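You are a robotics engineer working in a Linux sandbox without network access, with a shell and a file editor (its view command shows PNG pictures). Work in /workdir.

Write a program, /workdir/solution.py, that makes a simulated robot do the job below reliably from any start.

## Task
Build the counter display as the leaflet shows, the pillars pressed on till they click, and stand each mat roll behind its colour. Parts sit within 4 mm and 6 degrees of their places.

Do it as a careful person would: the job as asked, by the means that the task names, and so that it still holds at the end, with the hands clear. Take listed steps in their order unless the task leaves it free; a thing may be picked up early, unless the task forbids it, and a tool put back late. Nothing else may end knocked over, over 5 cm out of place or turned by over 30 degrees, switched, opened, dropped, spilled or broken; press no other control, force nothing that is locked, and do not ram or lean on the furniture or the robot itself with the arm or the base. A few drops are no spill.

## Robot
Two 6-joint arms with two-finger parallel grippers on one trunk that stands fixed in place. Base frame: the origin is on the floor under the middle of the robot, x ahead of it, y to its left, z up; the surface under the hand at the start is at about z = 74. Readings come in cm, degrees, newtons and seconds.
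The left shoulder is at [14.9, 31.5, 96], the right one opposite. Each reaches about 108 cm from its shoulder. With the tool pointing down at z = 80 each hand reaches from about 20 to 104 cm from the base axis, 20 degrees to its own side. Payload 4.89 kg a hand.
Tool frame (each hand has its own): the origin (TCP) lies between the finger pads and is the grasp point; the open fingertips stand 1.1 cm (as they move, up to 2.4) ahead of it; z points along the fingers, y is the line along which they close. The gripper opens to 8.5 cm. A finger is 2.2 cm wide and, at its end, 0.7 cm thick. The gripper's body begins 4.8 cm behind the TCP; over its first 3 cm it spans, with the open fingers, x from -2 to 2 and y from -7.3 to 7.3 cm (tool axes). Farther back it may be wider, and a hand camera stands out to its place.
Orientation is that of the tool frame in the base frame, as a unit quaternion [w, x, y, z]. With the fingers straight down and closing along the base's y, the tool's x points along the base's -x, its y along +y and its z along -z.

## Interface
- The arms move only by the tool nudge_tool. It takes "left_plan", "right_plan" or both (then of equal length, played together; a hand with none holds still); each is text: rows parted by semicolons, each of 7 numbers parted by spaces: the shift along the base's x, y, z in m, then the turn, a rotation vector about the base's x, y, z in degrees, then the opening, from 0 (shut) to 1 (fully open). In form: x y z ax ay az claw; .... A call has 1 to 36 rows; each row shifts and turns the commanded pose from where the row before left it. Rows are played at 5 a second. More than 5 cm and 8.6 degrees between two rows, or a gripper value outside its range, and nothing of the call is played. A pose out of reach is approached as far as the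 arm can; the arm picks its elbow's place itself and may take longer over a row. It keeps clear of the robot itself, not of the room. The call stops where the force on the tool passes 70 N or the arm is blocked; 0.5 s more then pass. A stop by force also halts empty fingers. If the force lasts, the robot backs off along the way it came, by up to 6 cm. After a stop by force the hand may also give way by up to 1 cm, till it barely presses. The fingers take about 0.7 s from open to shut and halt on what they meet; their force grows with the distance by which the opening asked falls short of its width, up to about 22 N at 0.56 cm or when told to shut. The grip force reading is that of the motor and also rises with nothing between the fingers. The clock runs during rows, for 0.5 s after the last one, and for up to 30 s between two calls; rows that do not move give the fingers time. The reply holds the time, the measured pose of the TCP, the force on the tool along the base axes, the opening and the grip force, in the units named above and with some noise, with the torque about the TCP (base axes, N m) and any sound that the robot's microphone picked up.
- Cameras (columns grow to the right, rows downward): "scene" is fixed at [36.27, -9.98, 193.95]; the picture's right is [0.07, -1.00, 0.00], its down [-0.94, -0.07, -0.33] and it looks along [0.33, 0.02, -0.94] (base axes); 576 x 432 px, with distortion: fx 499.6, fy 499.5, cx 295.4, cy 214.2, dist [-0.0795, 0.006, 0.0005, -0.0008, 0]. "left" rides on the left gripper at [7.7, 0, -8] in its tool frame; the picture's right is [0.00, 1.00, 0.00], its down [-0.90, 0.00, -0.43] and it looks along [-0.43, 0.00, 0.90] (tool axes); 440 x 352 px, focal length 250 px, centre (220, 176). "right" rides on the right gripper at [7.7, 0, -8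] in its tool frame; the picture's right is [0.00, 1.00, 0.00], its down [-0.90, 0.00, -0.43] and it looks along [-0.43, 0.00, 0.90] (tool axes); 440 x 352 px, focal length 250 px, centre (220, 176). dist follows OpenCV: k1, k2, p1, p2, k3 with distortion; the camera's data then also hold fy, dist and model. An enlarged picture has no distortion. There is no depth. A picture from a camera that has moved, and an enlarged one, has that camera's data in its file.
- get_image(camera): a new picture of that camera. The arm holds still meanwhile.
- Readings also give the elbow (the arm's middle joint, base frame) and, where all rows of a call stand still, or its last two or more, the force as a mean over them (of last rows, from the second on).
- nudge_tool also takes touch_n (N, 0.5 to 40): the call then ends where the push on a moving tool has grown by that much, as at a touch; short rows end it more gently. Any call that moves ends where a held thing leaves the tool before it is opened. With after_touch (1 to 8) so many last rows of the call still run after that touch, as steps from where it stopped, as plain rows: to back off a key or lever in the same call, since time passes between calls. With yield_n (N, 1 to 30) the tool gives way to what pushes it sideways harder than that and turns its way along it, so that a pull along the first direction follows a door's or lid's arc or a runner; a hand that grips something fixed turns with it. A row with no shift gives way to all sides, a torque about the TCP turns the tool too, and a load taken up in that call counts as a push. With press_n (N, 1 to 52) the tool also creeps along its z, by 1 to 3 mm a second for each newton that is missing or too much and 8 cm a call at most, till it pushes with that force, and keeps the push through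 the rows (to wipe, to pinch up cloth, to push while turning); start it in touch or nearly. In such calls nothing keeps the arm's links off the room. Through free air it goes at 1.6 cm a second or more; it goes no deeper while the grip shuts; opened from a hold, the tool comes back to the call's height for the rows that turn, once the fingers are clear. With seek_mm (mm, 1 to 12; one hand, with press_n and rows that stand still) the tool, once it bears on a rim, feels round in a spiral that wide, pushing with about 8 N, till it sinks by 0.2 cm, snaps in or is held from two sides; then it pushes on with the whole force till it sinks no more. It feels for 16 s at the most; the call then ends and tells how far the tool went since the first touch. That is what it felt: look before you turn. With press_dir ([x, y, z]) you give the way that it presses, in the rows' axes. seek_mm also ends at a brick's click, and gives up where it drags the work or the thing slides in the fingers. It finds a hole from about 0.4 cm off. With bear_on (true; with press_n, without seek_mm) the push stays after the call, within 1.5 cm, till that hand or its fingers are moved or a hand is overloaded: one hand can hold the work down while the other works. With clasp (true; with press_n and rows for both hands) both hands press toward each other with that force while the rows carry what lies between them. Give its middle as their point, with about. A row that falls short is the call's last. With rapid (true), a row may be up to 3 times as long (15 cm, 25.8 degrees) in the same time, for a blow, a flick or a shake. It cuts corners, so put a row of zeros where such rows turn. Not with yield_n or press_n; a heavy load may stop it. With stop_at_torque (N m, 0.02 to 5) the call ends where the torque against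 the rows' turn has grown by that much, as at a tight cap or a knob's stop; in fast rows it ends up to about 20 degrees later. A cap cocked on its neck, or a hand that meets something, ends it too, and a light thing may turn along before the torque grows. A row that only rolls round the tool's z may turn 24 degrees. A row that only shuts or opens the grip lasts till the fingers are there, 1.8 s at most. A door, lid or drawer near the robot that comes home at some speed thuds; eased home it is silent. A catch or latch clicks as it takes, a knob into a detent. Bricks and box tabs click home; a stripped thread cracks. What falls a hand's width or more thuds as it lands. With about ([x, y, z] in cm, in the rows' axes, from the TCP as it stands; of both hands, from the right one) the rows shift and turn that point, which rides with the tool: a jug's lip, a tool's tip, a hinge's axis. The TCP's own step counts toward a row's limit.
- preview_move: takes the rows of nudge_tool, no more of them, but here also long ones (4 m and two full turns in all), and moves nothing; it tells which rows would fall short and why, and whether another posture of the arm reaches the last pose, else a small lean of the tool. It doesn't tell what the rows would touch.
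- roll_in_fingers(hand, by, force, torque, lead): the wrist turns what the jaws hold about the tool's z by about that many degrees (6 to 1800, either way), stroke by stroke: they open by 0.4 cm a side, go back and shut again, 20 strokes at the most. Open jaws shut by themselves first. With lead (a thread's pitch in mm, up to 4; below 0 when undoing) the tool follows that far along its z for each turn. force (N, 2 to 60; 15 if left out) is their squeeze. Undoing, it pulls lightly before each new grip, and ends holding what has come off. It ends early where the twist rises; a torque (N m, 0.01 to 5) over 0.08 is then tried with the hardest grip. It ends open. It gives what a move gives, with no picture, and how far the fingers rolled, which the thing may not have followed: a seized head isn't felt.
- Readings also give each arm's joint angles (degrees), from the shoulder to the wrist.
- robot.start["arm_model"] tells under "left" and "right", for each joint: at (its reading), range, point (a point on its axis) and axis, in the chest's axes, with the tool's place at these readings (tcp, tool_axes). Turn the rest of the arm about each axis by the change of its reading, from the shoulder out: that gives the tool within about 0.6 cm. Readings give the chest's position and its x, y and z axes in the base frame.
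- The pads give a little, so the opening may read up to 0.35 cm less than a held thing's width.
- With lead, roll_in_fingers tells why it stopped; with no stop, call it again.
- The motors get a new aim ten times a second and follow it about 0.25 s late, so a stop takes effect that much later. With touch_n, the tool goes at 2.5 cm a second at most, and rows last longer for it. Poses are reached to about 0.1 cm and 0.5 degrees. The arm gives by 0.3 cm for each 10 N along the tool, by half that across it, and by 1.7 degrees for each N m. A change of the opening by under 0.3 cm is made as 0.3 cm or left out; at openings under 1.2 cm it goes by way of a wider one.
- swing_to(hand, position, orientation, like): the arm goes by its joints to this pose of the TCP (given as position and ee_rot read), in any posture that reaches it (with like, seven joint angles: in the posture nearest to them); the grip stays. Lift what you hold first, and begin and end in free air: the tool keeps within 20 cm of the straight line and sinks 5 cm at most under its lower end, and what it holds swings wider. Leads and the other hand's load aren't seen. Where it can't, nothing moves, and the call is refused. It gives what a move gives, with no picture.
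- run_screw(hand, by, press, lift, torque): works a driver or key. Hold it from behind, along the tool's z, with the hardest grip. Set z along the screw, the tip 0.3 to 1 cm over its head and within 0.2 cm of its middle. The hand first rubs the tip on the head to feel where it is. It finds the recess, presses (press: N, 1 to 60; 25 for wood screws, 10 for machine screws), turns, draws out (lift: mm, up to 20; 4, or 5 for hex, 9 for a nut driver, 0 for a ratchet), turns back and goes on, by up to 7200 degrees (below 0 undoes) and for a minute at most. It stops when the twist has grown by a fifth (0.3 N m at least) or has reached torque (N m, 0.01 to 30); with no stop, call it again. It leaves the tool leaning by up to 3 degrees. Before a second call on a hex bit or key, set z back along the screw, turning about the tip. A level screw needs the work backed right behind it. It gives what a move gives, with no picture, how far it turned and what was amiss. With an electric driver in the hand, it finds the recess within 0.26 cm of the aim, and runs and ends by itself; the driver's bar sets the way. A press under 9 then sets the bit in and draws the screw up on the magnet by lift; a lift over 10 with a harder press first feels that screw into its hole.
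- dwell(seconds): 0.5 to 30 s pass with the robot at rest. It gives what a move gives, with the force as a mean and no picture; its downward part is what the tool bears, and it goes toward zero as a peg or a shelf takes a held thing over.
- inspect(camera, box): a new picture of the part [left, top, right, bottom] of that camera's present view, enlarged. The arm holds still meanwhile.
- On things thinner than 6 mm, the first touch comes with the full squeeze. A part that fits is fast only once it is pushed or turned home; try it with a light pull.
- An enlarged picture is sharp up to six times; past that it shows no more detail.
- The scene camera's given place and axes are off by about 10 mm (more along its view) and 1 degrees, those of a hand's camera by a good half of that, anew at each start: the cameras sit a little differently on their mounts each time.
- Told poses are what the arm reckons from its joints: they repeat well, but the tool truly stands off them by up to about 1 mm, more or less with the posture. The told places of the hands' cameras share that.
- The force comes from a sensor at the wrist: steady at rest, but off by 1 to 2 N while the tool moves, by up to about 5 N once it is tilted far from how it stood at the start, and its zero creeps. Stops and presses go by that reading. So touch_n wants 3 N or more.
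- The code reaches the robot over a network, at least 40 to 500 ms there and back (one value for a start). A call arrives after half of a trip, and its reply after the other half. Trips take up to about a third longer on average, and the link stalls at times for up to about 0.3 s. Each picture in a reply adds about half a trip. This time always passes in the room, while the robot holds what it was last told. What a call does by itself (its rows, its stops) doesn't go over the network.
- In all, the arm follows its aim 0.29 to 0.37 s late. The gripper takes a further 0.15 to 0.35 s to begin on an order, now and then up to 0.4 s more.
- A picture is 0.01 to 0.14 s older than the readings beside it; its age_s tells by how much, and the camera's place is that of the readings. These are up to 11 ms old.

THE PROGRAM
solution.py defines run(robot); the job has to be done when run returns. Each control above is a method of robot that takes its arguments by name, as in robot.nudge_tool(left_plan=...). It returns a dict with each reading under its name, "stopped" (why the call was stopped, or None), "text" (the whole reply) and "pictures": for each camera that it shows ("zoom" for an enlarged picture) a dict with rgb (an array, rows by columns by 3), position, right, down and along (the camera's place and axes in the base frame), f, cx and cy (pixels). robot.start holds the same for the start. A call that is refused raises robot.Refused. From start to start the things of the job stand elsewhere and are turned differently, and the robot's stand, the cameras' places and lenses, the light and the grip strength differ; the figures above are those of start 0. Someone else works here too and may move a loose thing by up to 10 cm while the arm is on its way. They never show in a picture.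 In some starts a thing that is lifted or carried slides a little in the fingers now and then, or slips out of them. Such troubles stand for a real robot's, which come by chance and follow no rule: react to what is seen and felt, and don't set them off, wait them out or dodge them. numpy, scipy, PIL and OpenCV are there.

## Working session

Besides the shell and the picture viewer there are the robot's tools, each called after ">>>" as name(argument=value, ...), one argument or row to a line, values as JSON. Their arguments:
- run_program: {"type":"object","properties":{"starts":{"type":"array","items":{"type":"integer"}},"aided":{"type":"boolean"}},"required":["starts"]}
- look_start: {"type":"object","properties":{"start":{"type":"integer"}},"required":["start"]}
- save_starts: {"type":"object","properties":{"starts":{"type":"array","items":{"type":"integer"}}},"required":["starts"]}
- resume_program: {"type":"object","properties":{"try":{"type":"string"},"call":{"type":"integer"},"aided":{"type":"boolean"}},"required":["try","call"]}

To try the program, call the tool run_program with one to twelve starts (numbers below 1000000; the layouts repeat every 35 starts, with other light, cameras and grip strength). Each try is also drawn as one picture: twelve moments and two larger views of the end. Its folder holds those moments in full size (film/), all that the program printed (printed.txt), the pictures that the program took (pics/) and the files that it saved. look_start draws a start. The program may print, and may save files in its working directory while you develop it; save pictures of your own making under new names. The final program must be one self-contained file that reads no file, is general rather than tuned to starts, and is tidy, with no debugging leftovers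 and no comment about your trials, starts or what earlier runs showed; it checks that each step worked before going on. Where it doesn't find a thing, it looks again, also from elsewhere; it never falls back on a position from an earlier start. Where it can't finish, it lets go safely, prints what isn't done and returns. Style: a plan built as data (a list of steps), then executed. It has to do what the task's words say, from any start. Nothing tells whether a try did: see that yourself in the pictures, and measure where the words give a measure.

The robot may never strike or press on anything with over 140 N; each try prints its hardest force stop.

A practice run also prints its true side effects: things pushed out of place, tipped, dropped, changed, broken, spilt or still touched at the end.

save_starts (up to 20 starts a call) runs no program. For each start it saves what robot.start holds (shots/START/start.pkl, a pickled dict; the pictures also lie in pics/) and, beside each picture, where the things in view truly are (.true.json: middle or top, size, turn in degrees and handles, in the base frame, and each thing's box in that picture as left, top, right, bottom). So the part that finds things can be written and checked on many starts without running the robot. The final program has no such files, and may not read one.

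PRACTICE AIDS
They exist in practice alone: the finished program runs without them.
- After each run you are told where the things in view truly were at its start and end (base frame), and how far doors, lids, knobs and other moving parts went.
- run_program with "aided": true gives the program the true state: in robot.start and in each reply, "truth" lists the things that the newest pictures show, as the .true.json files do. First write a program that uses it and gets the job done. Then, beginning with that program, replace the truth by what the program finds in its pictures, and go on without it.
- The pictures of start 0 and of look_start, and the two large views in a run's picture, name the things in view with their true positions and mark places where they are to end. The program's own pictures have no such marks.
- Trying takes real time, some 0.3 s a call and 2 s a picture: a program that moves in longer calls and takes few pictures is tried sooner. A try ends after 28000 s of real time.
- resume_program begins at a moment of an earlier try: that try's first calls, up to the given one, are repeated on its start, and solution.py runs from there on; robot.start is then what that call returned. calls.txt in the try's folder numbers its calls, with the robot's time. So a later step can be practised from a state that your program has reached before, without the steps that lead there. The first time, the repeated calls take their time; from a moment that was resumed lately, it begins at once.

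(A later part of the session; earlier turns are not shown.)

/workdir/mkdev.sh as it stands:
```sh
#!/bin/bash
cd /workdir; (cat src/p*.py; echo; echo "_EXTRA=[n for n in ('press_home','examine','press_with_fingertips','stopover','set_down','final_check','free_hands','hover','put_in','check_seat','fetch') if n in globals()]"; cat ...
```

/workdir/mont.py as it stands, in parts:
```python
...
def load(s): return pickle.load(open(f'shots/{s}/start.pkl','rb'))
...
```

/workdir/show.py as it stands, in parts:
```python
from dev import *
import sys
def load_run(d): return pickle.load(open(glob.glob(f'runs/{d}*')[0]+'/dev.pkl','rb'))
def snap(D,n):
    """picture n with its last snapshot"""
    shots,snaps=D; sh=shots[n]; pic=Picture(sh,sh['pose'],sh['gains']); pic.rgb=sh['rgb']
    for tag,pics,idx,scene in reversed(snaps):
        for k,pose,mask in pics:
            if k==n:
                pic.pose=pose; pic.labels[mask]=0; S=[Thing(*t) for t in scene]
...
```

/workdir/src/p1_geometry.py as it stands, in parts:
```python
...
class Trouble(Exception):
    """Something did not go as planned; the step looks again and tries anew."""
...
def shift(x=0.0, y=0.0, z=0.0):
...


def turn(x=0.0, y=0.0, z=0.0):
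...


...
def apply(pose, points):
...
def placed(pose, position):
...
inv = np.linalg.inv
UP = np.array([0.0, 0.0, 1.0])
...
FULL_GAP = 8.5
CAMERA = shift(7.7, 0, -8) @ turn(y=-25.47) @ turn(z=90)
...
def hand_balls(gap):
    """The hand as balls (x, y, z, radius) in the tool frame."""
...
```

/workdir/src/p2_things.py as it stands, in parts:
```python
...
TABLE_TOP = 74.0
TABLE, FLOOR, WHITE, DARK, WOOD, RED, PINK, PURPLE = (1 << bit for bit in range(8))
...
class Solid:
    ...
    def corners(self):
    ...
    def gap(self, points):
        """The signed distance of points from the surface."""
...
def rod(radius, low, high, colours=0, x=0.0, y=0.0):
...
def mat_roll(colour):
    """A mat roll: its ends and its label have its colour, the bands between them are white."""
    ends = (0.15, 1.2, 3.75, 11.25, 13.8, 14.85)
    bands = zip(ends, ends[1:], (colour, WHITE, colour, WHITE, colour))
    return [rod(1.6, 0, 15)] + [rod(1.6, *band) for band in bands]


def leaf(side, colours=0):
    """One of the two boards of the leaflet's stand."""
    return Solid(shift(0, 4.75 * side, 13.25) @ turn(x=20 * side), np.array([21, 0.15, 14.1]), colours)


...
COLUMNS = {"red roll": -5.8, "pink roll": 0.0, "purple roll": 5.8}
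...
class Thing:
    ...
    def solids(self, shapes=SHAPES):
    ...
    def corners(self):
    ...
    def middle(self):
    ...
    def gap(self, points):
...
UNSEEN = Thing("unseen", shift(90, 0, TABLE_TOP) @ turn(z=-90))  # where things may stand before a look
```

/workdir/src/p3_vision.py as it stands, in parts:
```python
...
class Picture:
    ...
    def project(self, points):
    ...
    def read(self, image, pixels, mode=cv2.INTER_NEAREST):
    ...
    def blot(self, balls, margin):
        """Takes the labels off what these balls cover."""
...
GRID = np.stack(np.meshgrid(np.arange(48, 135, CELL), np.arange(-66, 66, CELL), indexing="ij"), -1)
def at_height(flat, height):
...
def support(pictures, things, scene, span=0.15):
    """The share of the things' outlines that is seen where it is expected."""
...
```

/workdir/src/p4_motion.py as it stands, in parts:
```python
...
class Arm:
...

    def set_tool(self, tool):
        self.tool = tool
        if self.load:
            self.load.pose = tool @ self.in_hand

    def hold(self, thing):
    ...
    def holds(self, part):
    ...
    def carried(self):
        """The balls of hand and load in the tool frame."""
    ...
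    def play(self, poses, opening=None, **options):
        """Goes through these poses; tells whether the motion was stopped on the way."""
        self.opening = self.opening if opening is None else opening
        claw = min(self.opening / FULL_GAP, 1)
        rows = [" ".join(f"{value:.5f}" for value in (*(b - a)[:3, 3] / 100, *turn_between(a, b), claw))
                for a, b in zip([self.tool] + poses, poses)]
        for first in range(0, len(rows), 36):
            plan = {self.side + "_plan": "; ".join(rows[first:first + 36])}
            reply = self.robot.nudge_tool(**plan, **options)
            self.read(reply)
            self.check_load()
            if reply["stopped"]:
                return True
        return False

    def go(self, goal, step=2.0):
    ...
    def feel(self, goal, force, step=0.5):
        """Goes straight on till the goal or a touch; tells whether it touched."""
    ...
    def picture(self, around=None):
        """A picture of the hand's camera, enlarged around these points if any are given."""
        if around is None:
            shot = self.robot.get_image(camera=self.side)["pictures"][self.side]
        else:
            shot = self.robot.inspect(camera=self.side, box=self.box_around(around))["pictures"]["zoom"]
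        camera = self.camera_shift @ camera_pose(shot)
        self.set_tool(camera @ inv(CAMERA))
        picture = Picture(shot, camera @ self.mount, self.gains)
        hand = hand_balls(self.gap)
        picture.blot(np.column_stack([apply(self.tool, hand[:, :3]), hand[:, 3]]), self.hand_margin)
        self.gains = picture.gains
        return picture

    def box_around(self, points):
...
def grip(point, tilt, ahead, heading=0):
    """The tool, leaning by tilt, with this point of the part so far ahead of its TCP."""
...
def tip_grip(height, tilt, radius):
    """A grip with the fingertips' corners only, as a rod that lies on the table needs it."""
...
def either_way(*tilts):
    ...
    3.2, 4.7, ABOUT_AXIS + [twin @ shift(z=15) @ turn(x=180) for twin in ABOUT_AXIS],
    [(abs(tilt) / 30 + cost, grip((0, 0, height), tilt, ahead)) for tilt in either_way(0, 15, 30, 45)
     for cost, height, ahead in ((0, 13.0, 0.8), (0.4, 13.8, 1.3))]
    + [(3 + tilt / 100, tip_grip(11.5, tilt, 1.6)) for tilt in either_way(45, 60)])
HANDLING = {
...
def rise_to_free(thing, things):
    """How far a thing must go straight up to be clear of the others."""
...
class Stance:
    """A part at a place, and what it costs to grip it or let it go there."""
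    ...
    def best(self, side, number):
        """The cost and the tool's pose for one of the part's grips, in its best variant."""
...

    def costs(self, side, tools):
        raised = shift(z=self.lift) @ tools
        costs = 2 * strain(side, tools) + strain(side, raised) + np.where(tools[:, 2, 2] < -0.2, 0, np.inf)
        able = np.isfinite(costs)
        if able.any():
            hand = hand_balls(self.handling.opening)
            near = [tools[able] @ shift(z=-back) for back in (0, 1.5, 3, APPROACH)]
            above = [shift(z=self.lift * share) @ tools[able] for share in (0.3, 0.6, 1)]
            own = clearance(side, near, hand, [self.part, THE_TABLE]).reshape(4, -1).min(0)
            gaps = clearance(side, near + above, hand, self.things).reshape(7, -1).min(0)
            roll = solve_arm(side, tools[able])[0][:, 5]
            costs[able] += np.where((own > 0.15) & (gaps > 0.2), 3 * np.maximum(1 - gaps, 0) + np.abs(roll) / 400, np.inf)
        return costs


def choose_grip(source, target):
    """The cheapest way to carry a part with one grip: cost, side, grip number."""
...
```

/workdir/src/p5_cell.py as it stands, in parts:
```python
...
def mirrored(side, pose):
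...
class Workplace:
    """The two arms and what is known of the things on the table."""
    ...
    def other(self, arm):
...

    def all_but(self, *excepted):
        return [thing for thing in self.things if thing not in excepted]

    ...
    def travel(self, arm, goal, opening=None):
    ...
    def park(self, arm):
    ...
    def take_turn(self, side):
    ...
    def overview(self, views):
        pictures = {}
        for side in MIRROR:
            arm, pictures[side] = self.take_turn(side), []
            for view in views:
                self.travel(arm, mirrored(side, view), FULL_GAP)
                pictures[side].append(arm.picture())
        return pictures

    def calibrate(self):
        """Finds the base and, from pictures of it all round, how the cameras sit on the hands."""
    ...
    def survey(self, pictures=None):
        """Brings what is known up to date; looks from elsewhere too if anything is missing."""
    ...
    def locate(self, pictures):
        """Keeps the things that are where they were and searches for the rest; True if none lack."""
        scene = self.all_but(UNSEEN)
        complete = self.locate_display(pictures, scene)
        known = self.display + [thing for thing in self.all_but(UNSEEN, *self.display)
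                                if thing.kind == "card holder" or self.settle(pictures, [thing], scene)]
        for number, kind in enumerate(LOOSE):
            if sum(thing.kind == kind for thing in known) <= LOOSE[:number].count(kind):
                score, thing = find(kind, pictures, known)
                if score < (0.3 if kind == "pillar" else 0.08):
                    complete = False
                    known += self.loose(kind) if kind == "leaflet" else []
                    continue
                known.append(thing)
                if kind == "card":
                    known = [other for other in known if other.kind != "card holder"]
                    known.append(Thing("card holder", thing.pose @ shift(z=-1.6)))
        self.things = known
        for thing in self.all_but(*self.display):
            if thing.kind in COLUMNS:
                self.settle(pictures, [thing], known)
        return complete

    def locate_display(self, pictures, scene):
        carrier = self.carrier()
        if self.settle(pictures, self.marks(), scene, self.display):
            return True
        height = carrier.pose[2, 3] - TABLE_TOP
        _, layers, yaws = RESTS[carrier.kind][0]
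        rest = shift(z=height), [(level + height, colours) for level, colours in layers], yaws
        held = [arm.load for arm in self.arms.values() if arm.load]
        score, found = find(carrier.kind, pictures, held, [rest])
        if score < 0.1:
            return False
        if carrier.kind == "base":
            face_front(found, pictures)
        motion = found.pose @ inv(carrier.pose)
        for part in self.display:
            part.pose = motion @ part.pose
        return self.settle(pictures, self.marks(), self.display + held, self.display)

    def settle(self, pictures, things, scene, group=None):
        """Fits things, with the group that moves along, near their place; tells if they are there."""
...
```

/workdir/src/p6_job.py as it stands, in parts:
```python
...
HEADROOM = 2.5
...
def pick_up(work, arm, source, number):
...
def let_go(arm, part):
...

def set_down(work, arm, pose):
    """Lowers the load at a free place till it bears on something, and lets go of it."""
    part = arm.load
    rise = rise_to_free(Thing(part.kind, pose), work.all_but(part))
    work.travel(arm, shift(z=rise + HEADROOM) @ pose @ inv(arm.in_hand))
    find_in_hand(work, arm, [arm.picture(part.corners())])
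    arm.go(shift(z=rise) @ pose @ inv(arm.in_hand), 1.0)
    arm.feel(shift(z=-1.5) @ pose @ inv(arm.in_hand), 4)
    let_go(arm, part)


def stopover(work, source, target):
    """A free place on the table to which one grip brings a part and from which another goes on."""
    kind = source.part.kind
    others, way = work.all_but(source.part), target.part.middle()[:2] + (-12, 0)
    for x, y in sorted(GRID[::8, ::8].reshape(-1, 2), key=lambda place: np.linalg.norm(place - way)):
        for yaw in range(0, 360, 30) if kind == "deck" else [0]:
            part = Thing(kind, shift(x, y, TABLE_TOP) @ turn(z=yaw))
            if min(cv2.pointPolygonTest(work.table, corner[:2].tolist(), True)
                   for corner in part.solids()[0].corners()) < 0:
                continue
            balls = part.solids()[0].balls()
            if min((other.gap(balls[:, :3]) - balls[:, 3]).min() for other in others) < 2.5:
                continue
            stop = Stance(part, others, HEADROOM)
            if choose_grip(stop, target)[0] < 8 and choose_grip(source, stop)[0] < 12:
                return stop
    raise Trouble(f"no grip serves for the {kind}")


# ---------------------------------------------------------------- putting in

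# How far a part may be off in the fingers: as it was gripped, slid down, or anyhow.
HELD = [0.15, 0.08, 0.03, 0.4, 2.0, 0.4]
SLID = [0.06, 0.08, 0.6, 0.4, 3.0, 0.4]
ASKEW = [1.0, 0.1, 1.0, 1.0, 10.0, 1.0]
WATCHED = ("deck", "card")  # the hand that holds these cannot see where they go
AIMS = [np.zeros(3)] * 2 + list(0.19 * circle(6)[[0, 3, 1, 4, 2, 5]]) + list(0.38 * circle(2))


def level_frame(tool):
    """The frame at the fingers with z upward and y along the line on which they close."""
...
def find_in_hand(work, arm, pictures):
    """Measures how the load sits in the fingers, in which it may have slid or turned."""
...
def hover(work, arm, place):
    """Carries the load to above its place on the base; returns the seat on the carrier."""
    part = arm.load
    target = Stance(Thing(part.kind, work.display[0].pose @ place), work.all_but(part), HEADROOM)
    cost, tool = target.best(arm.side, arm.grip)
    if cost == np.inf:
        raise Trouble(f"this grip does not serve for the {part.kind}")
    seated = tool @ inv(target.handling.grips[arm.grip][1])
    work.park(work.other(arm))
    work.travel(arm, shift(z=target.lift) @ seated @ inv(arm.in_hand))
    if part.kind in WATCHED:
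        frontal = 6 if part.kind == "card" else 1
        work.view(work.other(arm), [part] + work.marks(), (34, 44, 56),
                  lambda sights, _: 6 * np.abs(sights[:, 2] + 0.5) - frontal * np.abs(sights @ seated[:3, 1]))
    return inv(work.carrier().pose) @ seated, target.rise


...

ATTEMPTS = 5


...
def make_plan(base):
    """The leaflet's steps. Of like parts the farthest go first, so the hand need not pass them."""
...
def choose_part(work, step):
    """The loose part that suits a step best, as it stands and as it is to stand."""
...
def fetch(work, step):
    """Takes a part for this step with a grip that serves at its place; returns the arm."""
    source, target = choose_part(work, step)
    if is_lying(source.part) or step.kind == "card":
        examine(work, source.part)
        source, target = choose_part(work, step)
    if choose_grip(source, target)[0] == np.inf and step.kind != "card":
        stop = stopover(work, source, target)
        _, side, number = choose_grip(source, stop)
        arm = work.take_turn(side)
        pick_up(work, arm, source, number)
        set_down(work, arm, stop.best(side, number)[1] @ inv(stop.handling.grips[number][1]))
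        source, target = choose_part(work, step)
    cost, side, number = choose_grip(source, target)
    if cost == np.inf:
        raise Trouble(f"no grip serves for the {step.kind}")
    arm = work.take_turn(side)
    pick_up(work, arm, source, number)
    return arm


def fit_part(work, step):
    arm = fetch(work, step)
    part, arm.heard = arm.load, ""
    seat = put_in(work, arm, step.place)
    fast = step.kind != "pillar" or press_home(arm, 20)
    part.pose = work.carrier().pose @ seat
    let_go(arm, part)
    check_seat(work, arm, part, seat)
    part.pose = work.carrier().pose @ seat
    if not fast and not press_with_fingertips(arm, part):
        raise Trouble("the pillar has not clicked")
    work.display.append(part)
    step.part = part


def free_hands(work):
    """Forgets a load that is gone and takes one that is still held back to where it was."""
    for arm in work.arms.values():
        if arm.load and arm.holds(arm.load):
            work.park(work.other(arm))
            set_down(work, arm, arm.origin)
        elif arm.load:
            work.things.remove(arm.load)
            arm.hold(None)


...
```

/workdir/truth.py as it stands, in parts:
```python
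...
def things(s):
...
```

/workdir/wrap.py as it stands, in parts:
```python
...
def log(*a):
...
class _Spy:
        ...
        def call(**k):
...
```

View /workdir/v/a.png

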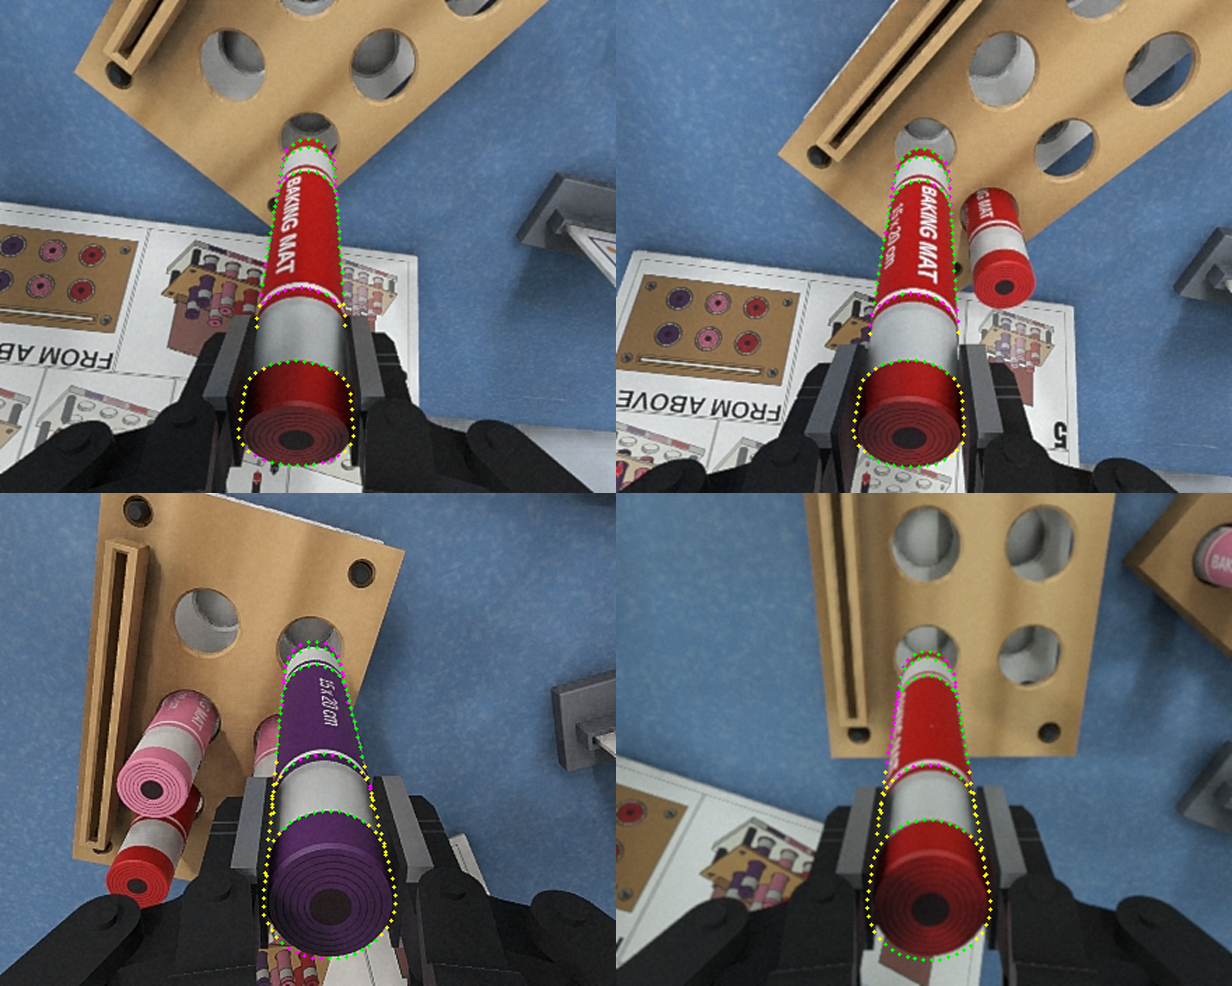

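```bash
cd /workdir && cat > t16.py <<'E'
from show import *
def tr(sh,name,near): return min((t for t in sh['truth'] if t['name']==name),key=lambda t:np.linalg.norm(np.array(t['centre'])-near))
for run,ns in (('016_start0',(37,43,49,55,42,48,54,60,38,44,50,56,62)),):
  D=load_run(run)
  for n in ns:
    pic,T,S=snap(D,n); p=T[0]; q=tr(D[0][n],'mat roll',p.middle()); tool=pic.pose@inv(CAMERA)
    P0=placed(level_frame(tool),np.array(q['centre'])-7.5*UP)
    eye=apply(inv(P0),pic.pose[:3,3]); u=eye*[1,1,0]; u/=np.linalg.norm(u)
    z=np.arange(-1.5,15,.02); pts=apply(P0,1.6*u+z[:,None]*UP)
    c=pic.read(pic.colour,pic.project(pts)[0][None],cv2.INTER_LINEAR)[0]; sat=np.log(c[:,0]+5)-np.log(c[:,1]+5)
    g=np.gradient(cv2.GaussianBlur(sat[None],(0,0),3)[0]); a=np.abs(g); pk=[i for i in range(1,len(z)-1) if a[i]>a[i-1] and a[i]>=a[i+1] and a[i]>.22*a.max()]
    x=np.arange(-2.5,2.5,.02); pts=apply(P0,x[:,None]*u+15*UP); c=pic.read(pic.colour,pic.project(pts)[0][None],cv2.INTER_LINEAR)[0]
    g2=np.linalg.norm(np.gradient(cv2.GaussianBlur(np.log(c+5)[None],(0,0),1.5)[0],axis=0),axis=1); pk2=[i for i in range(1,len(x)-1) if g2[i]>g2[i-1] and g2[i]>=g2[i+1] and g2[i]>.4*g2.max()]
    print(n,p.kind[:4],q['tilt'],f'eye {eye}',' '.join(f"{z[i]:.2f}{'+' if g[i]>0 else '-'}" for i in pk),'| top',' '.join(f'{x[i]:.2f}' for i in pk2))
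E
python3 t16.py
```

```text
37 red  0 eye [-10.38   0.68  24.26] 3.24+ 3.50- 3.96+ 10.98- 11.34+ 11.60- 13.90+ 14.88- | top -2.06 -1.78 -1.52 -0.42 0.52 1.70
43 red  0 eye [-10.64   0.58  25.51] 3.18+ 3.44- 3.84+ 4.16- 8.18+ 8.42- 9.52+ 9.72- 9.94+ 10.12- 10.38+ 10.94- 11.30+ 11.56- 13.86+ 14.84- | top -2.02 -1.38 -0.38 0.56 1.72 2.44
49 pink 0 eye [-10.94  -0.51  24.97] 2.16- 3.30+ 3.64- 3.96+ 11.10- 11.34+ 11.74- 13.90+ | top -0.48 0.48
55 pink 0 eye [-10.93  -0.62  24.93] 2.34- 3.44+ 3.76- 4.06+ 11.22- 11.46+ 11.82- 13.98+ | top -1.88 -1.54 -0.56 0.42
42 red  0 eye [-10.3    0.58  24.33] 7.04+ 10.96- 11.32+ 11.58- 13.88+ 14.86- | top -1.30 -0.40 0.54 1.56 1.74
48 red  0 eye [-10.76   0.54  25.53] 7.08+ 10.94- 11.30+ 11.56- 13.86+ 14.84- | top -2.42 -2.10 -1.82 -1.32 -0.40 0.54 1.56 1.72 2.44
54 pink 0 eye [-10.94  -0.52  24.93] 7.04+ 11.20- 11.46+ 11.80- 13.96+ | top -2.18 -1.48 -0.54 0.42
60 pink 0 eye [-11.03  -0.41  25.  ] 7.06+ 11.16- 11.42+ 11.78- 13.96+ | top -2.20 -1.88 -1.66 -1.52 -0.52 0.44
38 red  0 eye [-8.99  0.59 19.55] 0.06+ 0.90- 3.90+ 11.02- 11.34+ 11.64- 13.88+ 14.88- | top -1.26 -0.40 0.54 1.54 1.76
44 red  0 eye [-9.35  0.64 20.77] 0.16+ 0.86- 3.82+ 4.12- 5.16+ 5.40- 5.88+ 6.10- 6.86+ 7.08- 7.34+ 7.56- 8.12+ 8.44- 9.54+ 9.76- 10.00+ 10.16- 10.40+ 10.96- 11.30+ 11.60- 13.86+ 14.88- | top -1.28 -0.40 0.54 1.54 1.76
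50 pink 1 eye [-9.67 -0.67 20.08] 0.28+ 1.46- 3.44+ 3.76- 4.10+ 11.12- 11.36+ 11.74- 13.88+ | top -1.40 -0.50 0.46 1.30 1.52
56 pink 0 eye [-9.63 -0.5  20.23] 0.42+ 1.46- 3.48+ 3.84- 4.16+ 11.28- 11.52+ 11.90- 14.02+ | top -2.32 -1.58 -0.68 0.26
62 purp 0 eye [-7.55 -0.66 22.38] 0.98- 1.10- 3.92+ 10.96- 11.30+ 11.58- 13.86+ 14.86- | top -2.28
```

```bash
cd /workdir && python3 - <<'E'
p='src/p2_things.py'; s=open(p).read()
old=s[s.index("    ends = (0.15, 1.2"):s.index("def leaf(")]
new='''    return [rod(1.6, 0, 15), rod(1.6, 0.15, 1.1, colour), rod(1.6, 1.1, 3.35, WHITE),
            rod(1.6, 3.95, 11, colour), rod(1.6, 11.65, 13.9, WHITE), rod(1.6, 13.9, 14.85, colour)]


'''
s=s.replace(old,new); open(p,'w').write(s)
p='src/p4_motion.py'; s=open(p).read()
s=s.replace("""[(abs(tilt) / 30 + cost, grip((0, 0, height), tilt, ahead)) for tilt in either_way(0, 15, 30, 45)""",
"""[(abs(tilt - 20) / 10 + cost, grip((0, 0, height), tilt, ahead)) for tilt in (-15, 0, 10, 20, 30, 45)""")
s=s.replace("[(3 + tilt / 100, tip_grip(11.5","[(5 + tilt / 100, tip_grip(11.5")
open(p,'w').write(s)
E
python3 t14.py; grep -n "STEP\|!!\|PICK\|set_down\|LOCATE" runs/016_start0/log.txt | tail -22 | cut -c1-170;  grep -n "STEP\|!!\|PICK\|set_down\|LOCATE" runs/016_start6/log.txt | cut -c1-170
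```

```text
38 red  0 0.74 [-0.02 -0.  ] 0.74 [-0.03 -0.  ] 0.74 [-0.02 -0.01] 0.58 [ 0.27 -0.67] 0.35 [-0.79  1.84] 0.72 [-0.02 -0.02]
39 red  0 0.72 [ 0.09 -0.02] 0.72 [ 0.09 -0.  ] 0.72 [ 0.11 -0.08] 0.57 [ 0.39 -0.72] 0.39 [-0.69  1.82] 0.71 [ 0.09 -0.01]
44 red  0 0.79 [-0.02 -0.02] 0.82 [-0.03 -0.01] 0.79 [-0.02 -0.03] 0.50 [ 0.98 -2.71] 0.36 [-0.86  2.05] 0.79 [-0.02 -0.02]
45 red  0 0.76 [ 0.09 -0.06] 0.75 [ 0.08 -0.02] 0.76 [ 0.09 -0.06] 0.40 [ 1.54 -2.81] 0.36 [-0.77  2.01] 0.76 [ 0.08 -0.05]
50 pink 1 0.74 [0.16 0.05] 0.73 [0.17 0.03] 0.74 [0.16 0.04] 0.51 [ 1.25 -2.6 ] 0.45 [-0.75  1.98] 0.76 [0.16 0.07]
51 pink 0 0.76 [0.09 0.03] 0.76 [0.09 0.02] 0.76 [0.08 0.03] 0.74 [0.09 0.03] 0.51 [-0.79  1.96] 0.74 [0.09 0.04]
56 pink 0 0.76 [0.14 0.1 ] 0.77 [0.15 0.03] 0.76 [0.14 0.1 ] 0.52 [ 1.13 -2.44] 0.76 [0.14 0.11] 0.77 [0.14 0.05]
57 pink 0 0.74 [0.15 0.01] 0.76 [ 0.15 -0.  ] 0.74 [0.16 0.  ] 0.34 [ 1.39 -2.61] 0.40 [-0.79  2.01] 0.75 [ 0.15 -0.01]
62 purp 0 0.68 [ 0.05 -0.08] 0.68 [ 0.04 -0.03] 0.66 [ 0.05 -0.08] 0.47 [ 0.69 -2.16] 0.68 [ 0.05 -0.07] 0.67 [ 0.05 -0.08]
63 purp 0 0.65 [ 0.11 -0.01] 0.65 [ 0.11 -0.01] 0.65 [ 0.11 -0.01] 0.47 [ 0.74 -2.06] 0.65 [0.1 0. ] 0.65 [ 0.11 -0.02]
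38 red  0 0.63 [ 0.07 -0.2 ] 0.60 [ 0.03 -0.03] 0.61 [ 0.07 -0.2 ] 0.32 [ 0.72 -2.26] 0.61 [ 0.07 -0.2 ] 0.58 [ 0.07 -0.22]
39 red  1 0.60 [ 0.01 -0.11] 0.62 [-0.01 -0.02] 0.60 [ 0.01 -0.1 ] 0.44 [ 1.17 -2.75] 0.61 [ 0.01 -0.11] 0.60 [ 0.02 -0.19]
93: 434.7 #203   PICK purple roll left grip 6 tilt 0 at [68.79 21.44 74.60] cost 0.0
146: 555.9 #319   !! put_in Trouble the purple roll does not go in
148: 566.7 #325  set_down -> 
152: 606.5 #339  LOCATE True base [82.95 -6.83] 0.79 [-.05 .07 0] yaw 0. | pill [94.71 -8.32] 0.49 [-.09 .08 -.05] til | pill [88.03 -17.55] 0.51 [-.07 .05 -.05] til | pi
153: 606.5 #339 STEP the front purple roll
154: 606.5 #339   PICK purple roll left grip 6 tilt 0 at [75.29 23.71 74.60] cost 0.0
156: 614.3 #341    !! pick_up Trouble the purple roll is not where it was
160: 655.2 #355  LOCATE True base [82.93 -6.84] 0.78 [-.07 .06 0] yaw 0. | pill [94.70 -8.33] 0.43 [-.10 .07 -.05] til | pill [88.01 -17.56] 0.56 [-.09 .04 -.05] til | pi
161: 655.2 #355 STEP the front purple roll
162: 655.2 #355   PICK purple roll left grip 6 tilt 0 at [78.06 22.94 74.60] cost 0.0
215: 799.3 #471   !! put_in Trouble the purple roll does not go in
217: 815.6 #477  set_down -> 
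221: 856.0 #491  LOCATE False base [82.93 -6.85] 0.81 [-.07 .05 0] yaw 0. | pill [94.70 -8.34] 0.37 [-.10 .06 -.05] til | pill [88.01 -17.57] 0.55 [-.09 .03 -.05] til | p
222: 898.0 #505  LOCATE False base [82.96 -6.85] 0.79 [-.04 .05 0] yaw -0 | pill [94.72 -8.35] 0.37 [-.08 .05 -.05] til | pill [88.02 -17.57] 0.57 [-.08 .03 -.05] til | p
223: 898.0 #505 STEP the front purple roll
224: 898.0 #505   PICK purple roll left grip 6 tilt 0 at [76.80 23.11 74.60] cost 0.0
277:1032.6 #621   !! put_in Trouble the purple roll does not go in
279:1043.4 #627  set_down -> 
282:1083.6 #641  LOCATE False base [82.92 -6.83] 0.78 [-.08 .07 0] yaw 0. | pill [94.69 -8.31] 0.39 [-.11 .09 -.05] til | pill [88 -17.55] 0.61 [-.10 .05 -.05] til | pill
283:1125.8 #655  LOCATE False base [82.94 -6.84] 0.77 [-.06 .06 0] yaw -0 | pill [94.70 -8.35] 0.43 [-.10 .05 -.05] til | pill [88 -17.57] 0.62 [-.10 .03 -.05] til | pill
284:1125.8 #655 STEP the front purple roll
287:1135.5 #657    !! stopover Trouble no grip serves for the purple roll
1:  75.6 #31   LOCATE True base [77.87 -10.77] 0.98 [-.03 .03 0] yaw -0 | deck [81.64 -45.09] 0.98 [-.06 .01 0] yaw -0 | red  [70.34 8.13] 0.63 [.04 -.07 0] tilt 0 | pink
2:  75.6 #31  STEP pillar 1 on its stud
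3:  75.6 #31    PICK pillar right grip 3 tilt 0 at [79.10 -25 74] cost 0.0
11: 128.6 #46  STEP pillar 2 on its stud
12: 128.6 #46    PICK pillar right grip 3 tilt 0 at [74.72 -26.55 74] cost 0.0
20: 153.8 #61  STEP pillar 3 on its stud
21: 160.1 #62    PICK pillar left grip 3 tilt 0 at [62.56 -25.90 74] cost 0.0
30: 189.9 #79  STEP pillar 4 on its stud
31: 196.8 #80    PICK pillar right grip 3 tilt 0 at [62.29 -32.01 74] cost 0.0
40: 223.0 #97  STEP the deck on the pillars
41: 223.0 #97    PICK deck right grip 21 tilt -0 at [81.64 -45.09 74] cost 0.3
49: 260.7 #120 STEP the back red roll
50: 266.9 #121   PICK red roll right grip 6 tilt 0 at [70.34 8.13 74.60] cost 0.1
103: 398.1 #237   !! put_in Trouble the red roll does not go in
105: 408.9 #243  set_down -> 
108: 443.8 #256  LOCATE False base [77.95 -10.69] 0.79 [-.05 .11 0] yaw -0 | pill [86.97 -2.99] 0.44 [-.03 .11 -.05] til | pill [89.30 -14.15] 0.22 [0 .15 -.05] tilt 0 | 
110: 485.4 #270  LOCATE False base [77.97 -10.70] 0.78 [-.03 .10 0] yaw -0 | pill [86.97 -2.98] 0.42 [-.03 .12 -.05] til | pill [89.32 -14.14] 0.29 [.02 .16 -.05] tilt | 
111: 485.4 #270 STEP the back red roll
112: 497.5 #271   PICK red roll right grip 8 tilt 15 at [78.82 11.79 74.60] cost 0.4
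114: 504.0 #273    !! pick_up Trouble the red roll is not where it was
118: 539.8 #286  LOCATE False base [77.96 -10.69] 0.79 [-.04 .11 0] yaw -0 | pill [86.97 -2.98] 0.48 [-.03 .12 -.05] til | pill [89.31 -14.13] 0.28 [.01 .17 -.05] tilt | 
121: 581.7 #300  LOCATE False base [77.98 -10.71] 0.75 [-.02 .09 0] yaw -0 | pill [86.97 -2.97] 0.40 [-.03 .13 -.05] til | pill [89.34 -14.12] 0.28 [.04 .18 -.05] tilt | 
122: 581.7 #300 STEP the back red roll
123: 593.4 #301   PICK red roll right grip 8 tilt 15 at [78.83 11.82 74.60] cost 0.4
125: 599.8 #303    !! pick_up Trouble the red roll is not where it was
128: 635.8 #316  LOCATE False base [77.98 -10.69] 0.76 [-.02 .11 0] yaw -0 | pill [86.98 -2.97] 0.47 [-.02 .13 -.05] til | pill [89.33 -14.13] 0.28 [.03 .17 -.05] tilt | 
130: 678.0 #330  LOCATE False base [77.99 -10.70] 0.76 [-.01 .10 0] yaw -0 | pill [86.98 -2.97] 0.41 [-.02 .13 -.05] til | pill [89.34 -14.12] 0.31 [.04 .18 -.05] tilt | 
131: 678.0 #330 STEP the back red roll
132: 690.7 #331   PICK red roll right grip 9 tilt 15 at [78.83 11.84 74.60] cost 0.1
185: 832.5 #447   !! put_in Trouble the red roll does not go in
187: 844.0 #453  set_down -> 
192: 878.8 #466  LOCATE False base [77.94 -10.71] 0.74 [-.06 .09 0] yaw -0 | pill [86.97 -3.02] 0.51 [-.03 .08 -.05] til | pill [89.28 -14.19] 0.24 [-.02 .11 -.05] til | 
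195: 921.3 #480  LOCATE False base [77.97 -10.73] 0.74 [-.03 .07 0] yaw -0 | pill [86.98 -3.02] 0.44 [-.02 .08 -.05] til | pill [89.32 -14.18] 0.29 [.02 .12 -.05] tilt | 
196: 921.3 #480 STEP the back red roll
197: 921.3 #480   !! fetch Trouble no red roll is to be seen
```

```bash
cd /workdir && python3 - <<'E'
p='src/p6_job.py'; s=open(p).read()
old=s[s.index("def set_down(work, arm, pose):"):s.index("# ---------------------------------------------------------------- putting in")]
new='''def set_down(work, arm, pose):
    """Lowers the load at a free place till it bears on something, and lets go of it."""
    part = arm.load
    rise = rise_to_free(Thing(part.kind, pose), work.all_but(part))
    work.park(work.other(arm))
    work.travel(arm, shift(z=rise + HEADROOM) @ pose @ inv(arm.in_hand))
    find_in_hand(work, arm, [arm.picture(part.corners())])
    arm.go(shift(z=rise) @ pose @ inv(arm.in_hand), 1.0)
    arm.feel(shift(z=-1.5) @ pose @ inv(arm.in_hand), 4)
    let_go(arm, part)


def free_places(work, part, near):
    """The stances of a part upright on the bare table, the nearest to this point first."""
    others = work.all_but(part)
    for x, y in sorted(GRID[::8, ::8].reshape(-1, 2), key=lambda place: np.linalg.norm(place - near)):
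        for yaw in range(0, 360, 30) if part.kind == "deck" else [0]:
            standing = Thing(part.kind, shift(x, y, TABLE_TOP) @ turn(z=yaw))
            body = standing.solids()[0]
            if min(cv2.pointPolygonTest(work.table, at[:2].tolist(), True) for at in body.corners()) < 0:
                continue
            balls = body.balls()
            if min((other.gap(balls[:, :3]) - balls[:, 3]).min() for other in others) > 2.5:
                yield Stance(standing, others, HEADROOM)


def put_down(work, arm):
    """Frees a hand of its load: the card goes back into its holder, other parts onto the table."""
    if arm.load.kind == "card":
        return set_down(work, arm, arm.origin)
    for stop in free_places(work, arm.load, arm.origin[:2, 3]):
        if stop.best(arm.side, arm.grip)[0] < 2:
            return set_down(work, arm, stop.gripped(arm.side, arm.grip))
    raise Trouble(f"no room for the {arm.load.kind}")


def move_over(work, source, target):
    """Takes a part to a place on the table from which one grip brings it to its target."""
    for stop in free_places(work, source.part, target.part.middle()[:2] - (12, 0)):
        if choose_grip(stop, target)[0] < 8:
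            cost, side, number = choose_grip(source, stop)
            if cost < 14:
                arm = work.take_turn(side)
                pick_up(work, arm, source, number)
                return set_down(work, arm, stop.gripped(side, number))
    raise Trouble(f"no grip serves for the {source.part.kind}")


'''
s=s.replace(old,new)
old=s[s.index("        stop = stopover(work, source, target)"):s.index("        source, target = choose_part(work, step)\n    cost, side")]
s=s.replace(old,"        move_over(work, source, target)\n")
s=s.replace("""    cost, tool = target.best(arm.side, arm.grip)
    if cost == np.inf:
        raise Trouble(f"this grip does not serve for the {part.kind}")
    seated = tool @ inv(target.handling.grips[arm.grip][1])
""","""    if target.best(arm.side, arm.grip)[0] == np.inf:
        raise Trouble(f"this grip does not serve for the {part.kind}")
    seated = target.gripped(arm.side, arm.grip)
""")
s=s.replace("""    arm = fetch(work, step)
    part, arm.heard""","""    arm = next(iter(work.loaded()), None) or fetch(work, step)
    part, arm.heard""")
old=s[s.index("def free_hands(work):"):]
new='''def free_hands(work, keep=None):
    """Forgets a load that is gone and puts down one that is held, unless it is of this kind."""
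    for arm in work.loaded():
        if not arm.holds(arm.load):
            work.things.remove(arm.load)
            arm.hold(None)
        elif arm.load.kind != keep:
            put_down(work, arm)


def carry_out(work, step):
    """Does a step; after a trouble it surveys the table and tries anew."""
    for attempt in range(ATTEMPTS):
        try:
            if attempt:
                free_hands(work, keep="card")
                work.survey()
            return fit_part(work, step)
        except Trouble as trouble:
            print(f"{step.name}: {trouble}")
    raise Trouble(f"gave up on {step.name}")


def withdraw(work):
    """Leaves the hands empty and clear of everything."""
    try:
        free_hands(work)
    except Trouble as trouble:
        print(trouble)
        for arm in work.loaded():
            arm.feel(placed(arm.tool, at_height(arm.tool[:2, 3], 0)), 4)
            let_go(arm, arm.load)
    for arm in work.arms.values():
        work.park(arm)


def open_steps(work, plan):
    return [step for step in plan if step.part not in work.display]


def run(robot):
    work, plan = Workplace(robot), []
    try:
        work.survey(work.calibrate())
        plan = make_plan(work.display[0])
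        for _ in range(ROUNDS):
            for step in open_steps(work, plan):
                carry_out(work, step)
            work.survey()
            if not open_steps(work, plan):
                break
    except Trouble as trouble:
        print(trouble)
    try:
        withdraw(work)
    except Trouble as trouble:
        print(f"clearing the hands: {trouble}")
    undone = [step.name for step in open_steps(work, plan)] if plan else ["everything"]
    print("Not done: " + ", ".join(undone) if undone else "The display is built.")
'''
s=s.replace(old,new).replace("ATTEMPTS = 5\n","ATTEMPTS, ROUNDS = 5, 3\n")
open(p,'w').write(s)

p='src/p4_motion.py'; s=open(p).read()
s=s.replace('''    def costs(self, side, tools):''','''    def gripped(self, side, number):
        """The part's pose, turned into the twin on which this grip is best."""
        return self.best(side, number)[1] @ inv(self.handling.grips[number][1])

    def costs(self, side, tools):''')
s=s.replace('''    def set_tool(self, tool):''','''    def call(self, control, **arguments):
        try:
            return getattr(self.robot, control)(**arguments)
        except self.robot.Refused as refusal:
            raise Trouble(f"refused: {refusal}") from None

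    def set_tool(self, tool):''')
s=s.replace('self.robot.nudge_tool(**plan, **options)','self.call("nudge_tool", **plan, **options)')
s=s.replace('self.robot.get_image(camera=self.side)','self.call("get_image", camera=self.side)')
s=s.replace('self.robot.inspect(camera=self.side, box=self.box_around(around))','self.call("inspect", camera=self.side, box=self.box_around(around))')
open(p,'w').write(s)

p='src/p5_cell.py'; s=open(p).read()
s=s.replace('''    def all_but(self''','''    def loaded(self):
        return [arm for arm in self.arms.values() if arm.load]

    def all_but(self''')
s=s.replace('''                self.travel(arm, mirrored(side, view), FULL_GAP)
                pictures[side].append(arm.picture())
''','''                self.travel(arm, mirrored(side, view), None if arm.load else FULL_GAP)
                pictures[side].append(arm.picture())
                if arm.load:
                    pictures[side][-1].blot(arm.balls()[len(hand_balls(0)):len(arm.carried())], 1.5)
''')
s=s.replace('''        scene = self.all_but(UNSEEN)
        complete = self.locate_display(pictures, scene)
        known = self.display + [thing for thing in self.all_but(UNSEEN, *self.display)
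                                if thing.kind == "card holder" or self.settle(pictures, [thing], scene)]
''','''        held = [arm.load for arm in self.loaded()]
        scene = self.all_but(UNSEEN, *held)
        complete = self.locate_display(pictures, scene)
        if complete:
            self.display = [part for part in self.display if part.kind not in (*COLUMNS, "card")
                            or support(pictures, [part], scene, 0.3) > 0.3]
        known = self.display + held + [
            thing for thing in self.all_but(UNSEEN, *self.display, *held)
            if thing.kind == "card holder" or self.settle(pictures, [thing], scene)]
''')
s=s.replace("held = [arm.load for arm in self.arms.values() if arm.load]","held = [arm.load for arm in self.loaded()]")
open(p,'w').write(s)
E
sed -i "s/'stopover'/'move_over','put_down'/" mkdev.sh; ./mkdev.sh
```

```text
(no output)
```

>>> run_program(
  starts=[0,6],
  aided=true,
)

```text
start 0: the program ran to its end; ended at 671 s after 282 calls; force stops 0; side effects: none; picture: runs/017_start0/film.png
truly, at the start (base frame, cm): display base middle [83.1, -6.9, 75.5], turned 144.0 degrees; mat roll middle [73.5, 18.1, 82.1], turned 25.0 degrees; mat roll middle [65.4, 16.7, 82.1], turned 75.0 degrees; header card middle [96.4, 25.0, 83.1], turned -93.0 degrees; mat roll middle [72.1, 26.2, 82.1], turned -125.0 degrees; mat roll middle [70.2, 13.3, 82.1], turned 125.0 degrees; hole deck middle [87.0, -38.2, 75.3], turned 133.0 degrees; mat roll middle [76.9, 22.8, 82.1], turned -75.0 degrees; mat roll middle [68.8, 21.4, 82.1], turned -25.0 degrees; pillar middle [64.3, -16.5, 75.0], turned 0.0 degrees; pillar middle [64.4, -20.5, 77.5], turned -96.0 degrees; pillar middle [67.8, -29.6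, 75.0], turned 140.0 degrees; pillar middle [60.7, -27.8, 77.5], turned -93.0 degrees
truly, at the end (base frame, cm): display base middle [83.0, -6.8, 75.5], turned 144.0 degrees; mat roll middle [86.6, -11.5, 82.7], turned -64.0 degrees; mat roll middle [90.2, -6.8, 82.7], turned 58.0 degrees; header card middle [79.6, -11.4, 90.1], turned -36.0 degrees; mat roll middle [81.9, -8.1, 82.7], turned -39.0 degrees; mat roll middle [85.4, -3.3, 82.7], turned 117.0 degrees; hole deck middle [83.0, -6.8, 83.3], turned 144.0 degrees; mat roll middle [80.8, 0.1, 82.7], turned -114.0 degrees; mat roll middle [77.3, -4.7, 82.7], turned -44.0 degrees; pillar middle [78.0, 3.9, 79.6], turned -157.0 degrees; pillar middle [94.8, -8.3, 79.6], turned -95.0 degrees; pillar middle [71.3, -5.4, 79.6], turned 39.0 degrees; pillar middle [88.1, -17.6, 79.6], turned -76.0 degrees
the back red roll: no free way
The display is built.

start 6: the program ran to its end; ended at 542 s after 246 calls; force stops 0; side effects: none; picture: runs/017_start6/film.png
truly, at the start (base frame, cm): display base middle [77.9, -10.8, 75.5], turned -168.0 degrees; mat roll middle [78.0, 11.0, 82.1], turned 35.0 degrees; mat roll middle [70.3, 8.2, 82.1], turned 85.0 degrees; header card middle [93.6, 23.4, 83.1], turned -101.0 degrees; mat roll middle [75.1, 18.7, 82.1], turned -115.0 degrees; mat roll middle [75.6, 5.8, 82.1], turned 135.0 degrees; hole deck middle [81.7, -45.1, 75.3], turned -74.0 degrees; mat roll middle [80.4, 16.3, 82.1], turned -65.0 degrees; mat roll middle [72.7, 13.4, 82.1], turned -15.0 degrees; pillar middle [62.5, -26.0, 77.5], turned -106.0 degrees; pillar middle [79.1, -25.0, 77.5], turned -78.0 degrees; pillar middle [74.7, -26.6, 77.5], turned -94.0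 degrees; pillar middle [62.2, -32.1, 77.5], turned -124.0 degrees; roll holder middle [75.4, 12.2, 75.6], turned -115.0 degrees; card holder middle [93.6, 23.4, 75.7], turned -101.0 degrees
truly, at the end (base frame, cm): display base middle [77.9, -10.8, 75.5], turned -168.0 degrees; mat roll middle [82.7, -5.5, 82.7], turned -111.0 degrees; mat roll middle [83.9, -11.2, 82.7], turned 77.0 degrees; header card middle [79.1, -16.1, 90.1], turned 12.0 degrees; mat roll middle [77.1, -6.7, 82.7], turned -150.0 degrees; mat roll middle [78.1, -12.3, 82.7], turned 101.0 degrees; hole deck middle [77.9, -10.9, 83.3], turned -168.0 degrees; mat roll middle [71.3, -7.8, 82.7], turned -113.0 degrees; mat roll middle [72.5, -13.5, 82.7], turned -32.0 degrees; pillar middle [66.6, -7.4, 79.6], turned -95.0 degrees; pillar middle [89.3, -14.2, 79.6], turned -75.0 degrees; pillar middle [86.9, -3.1, 79.6], turned -89.0 degrees; pillar middle [68.9, -18.5, 79.6], turned -104.0 degrees
The display is built.
```

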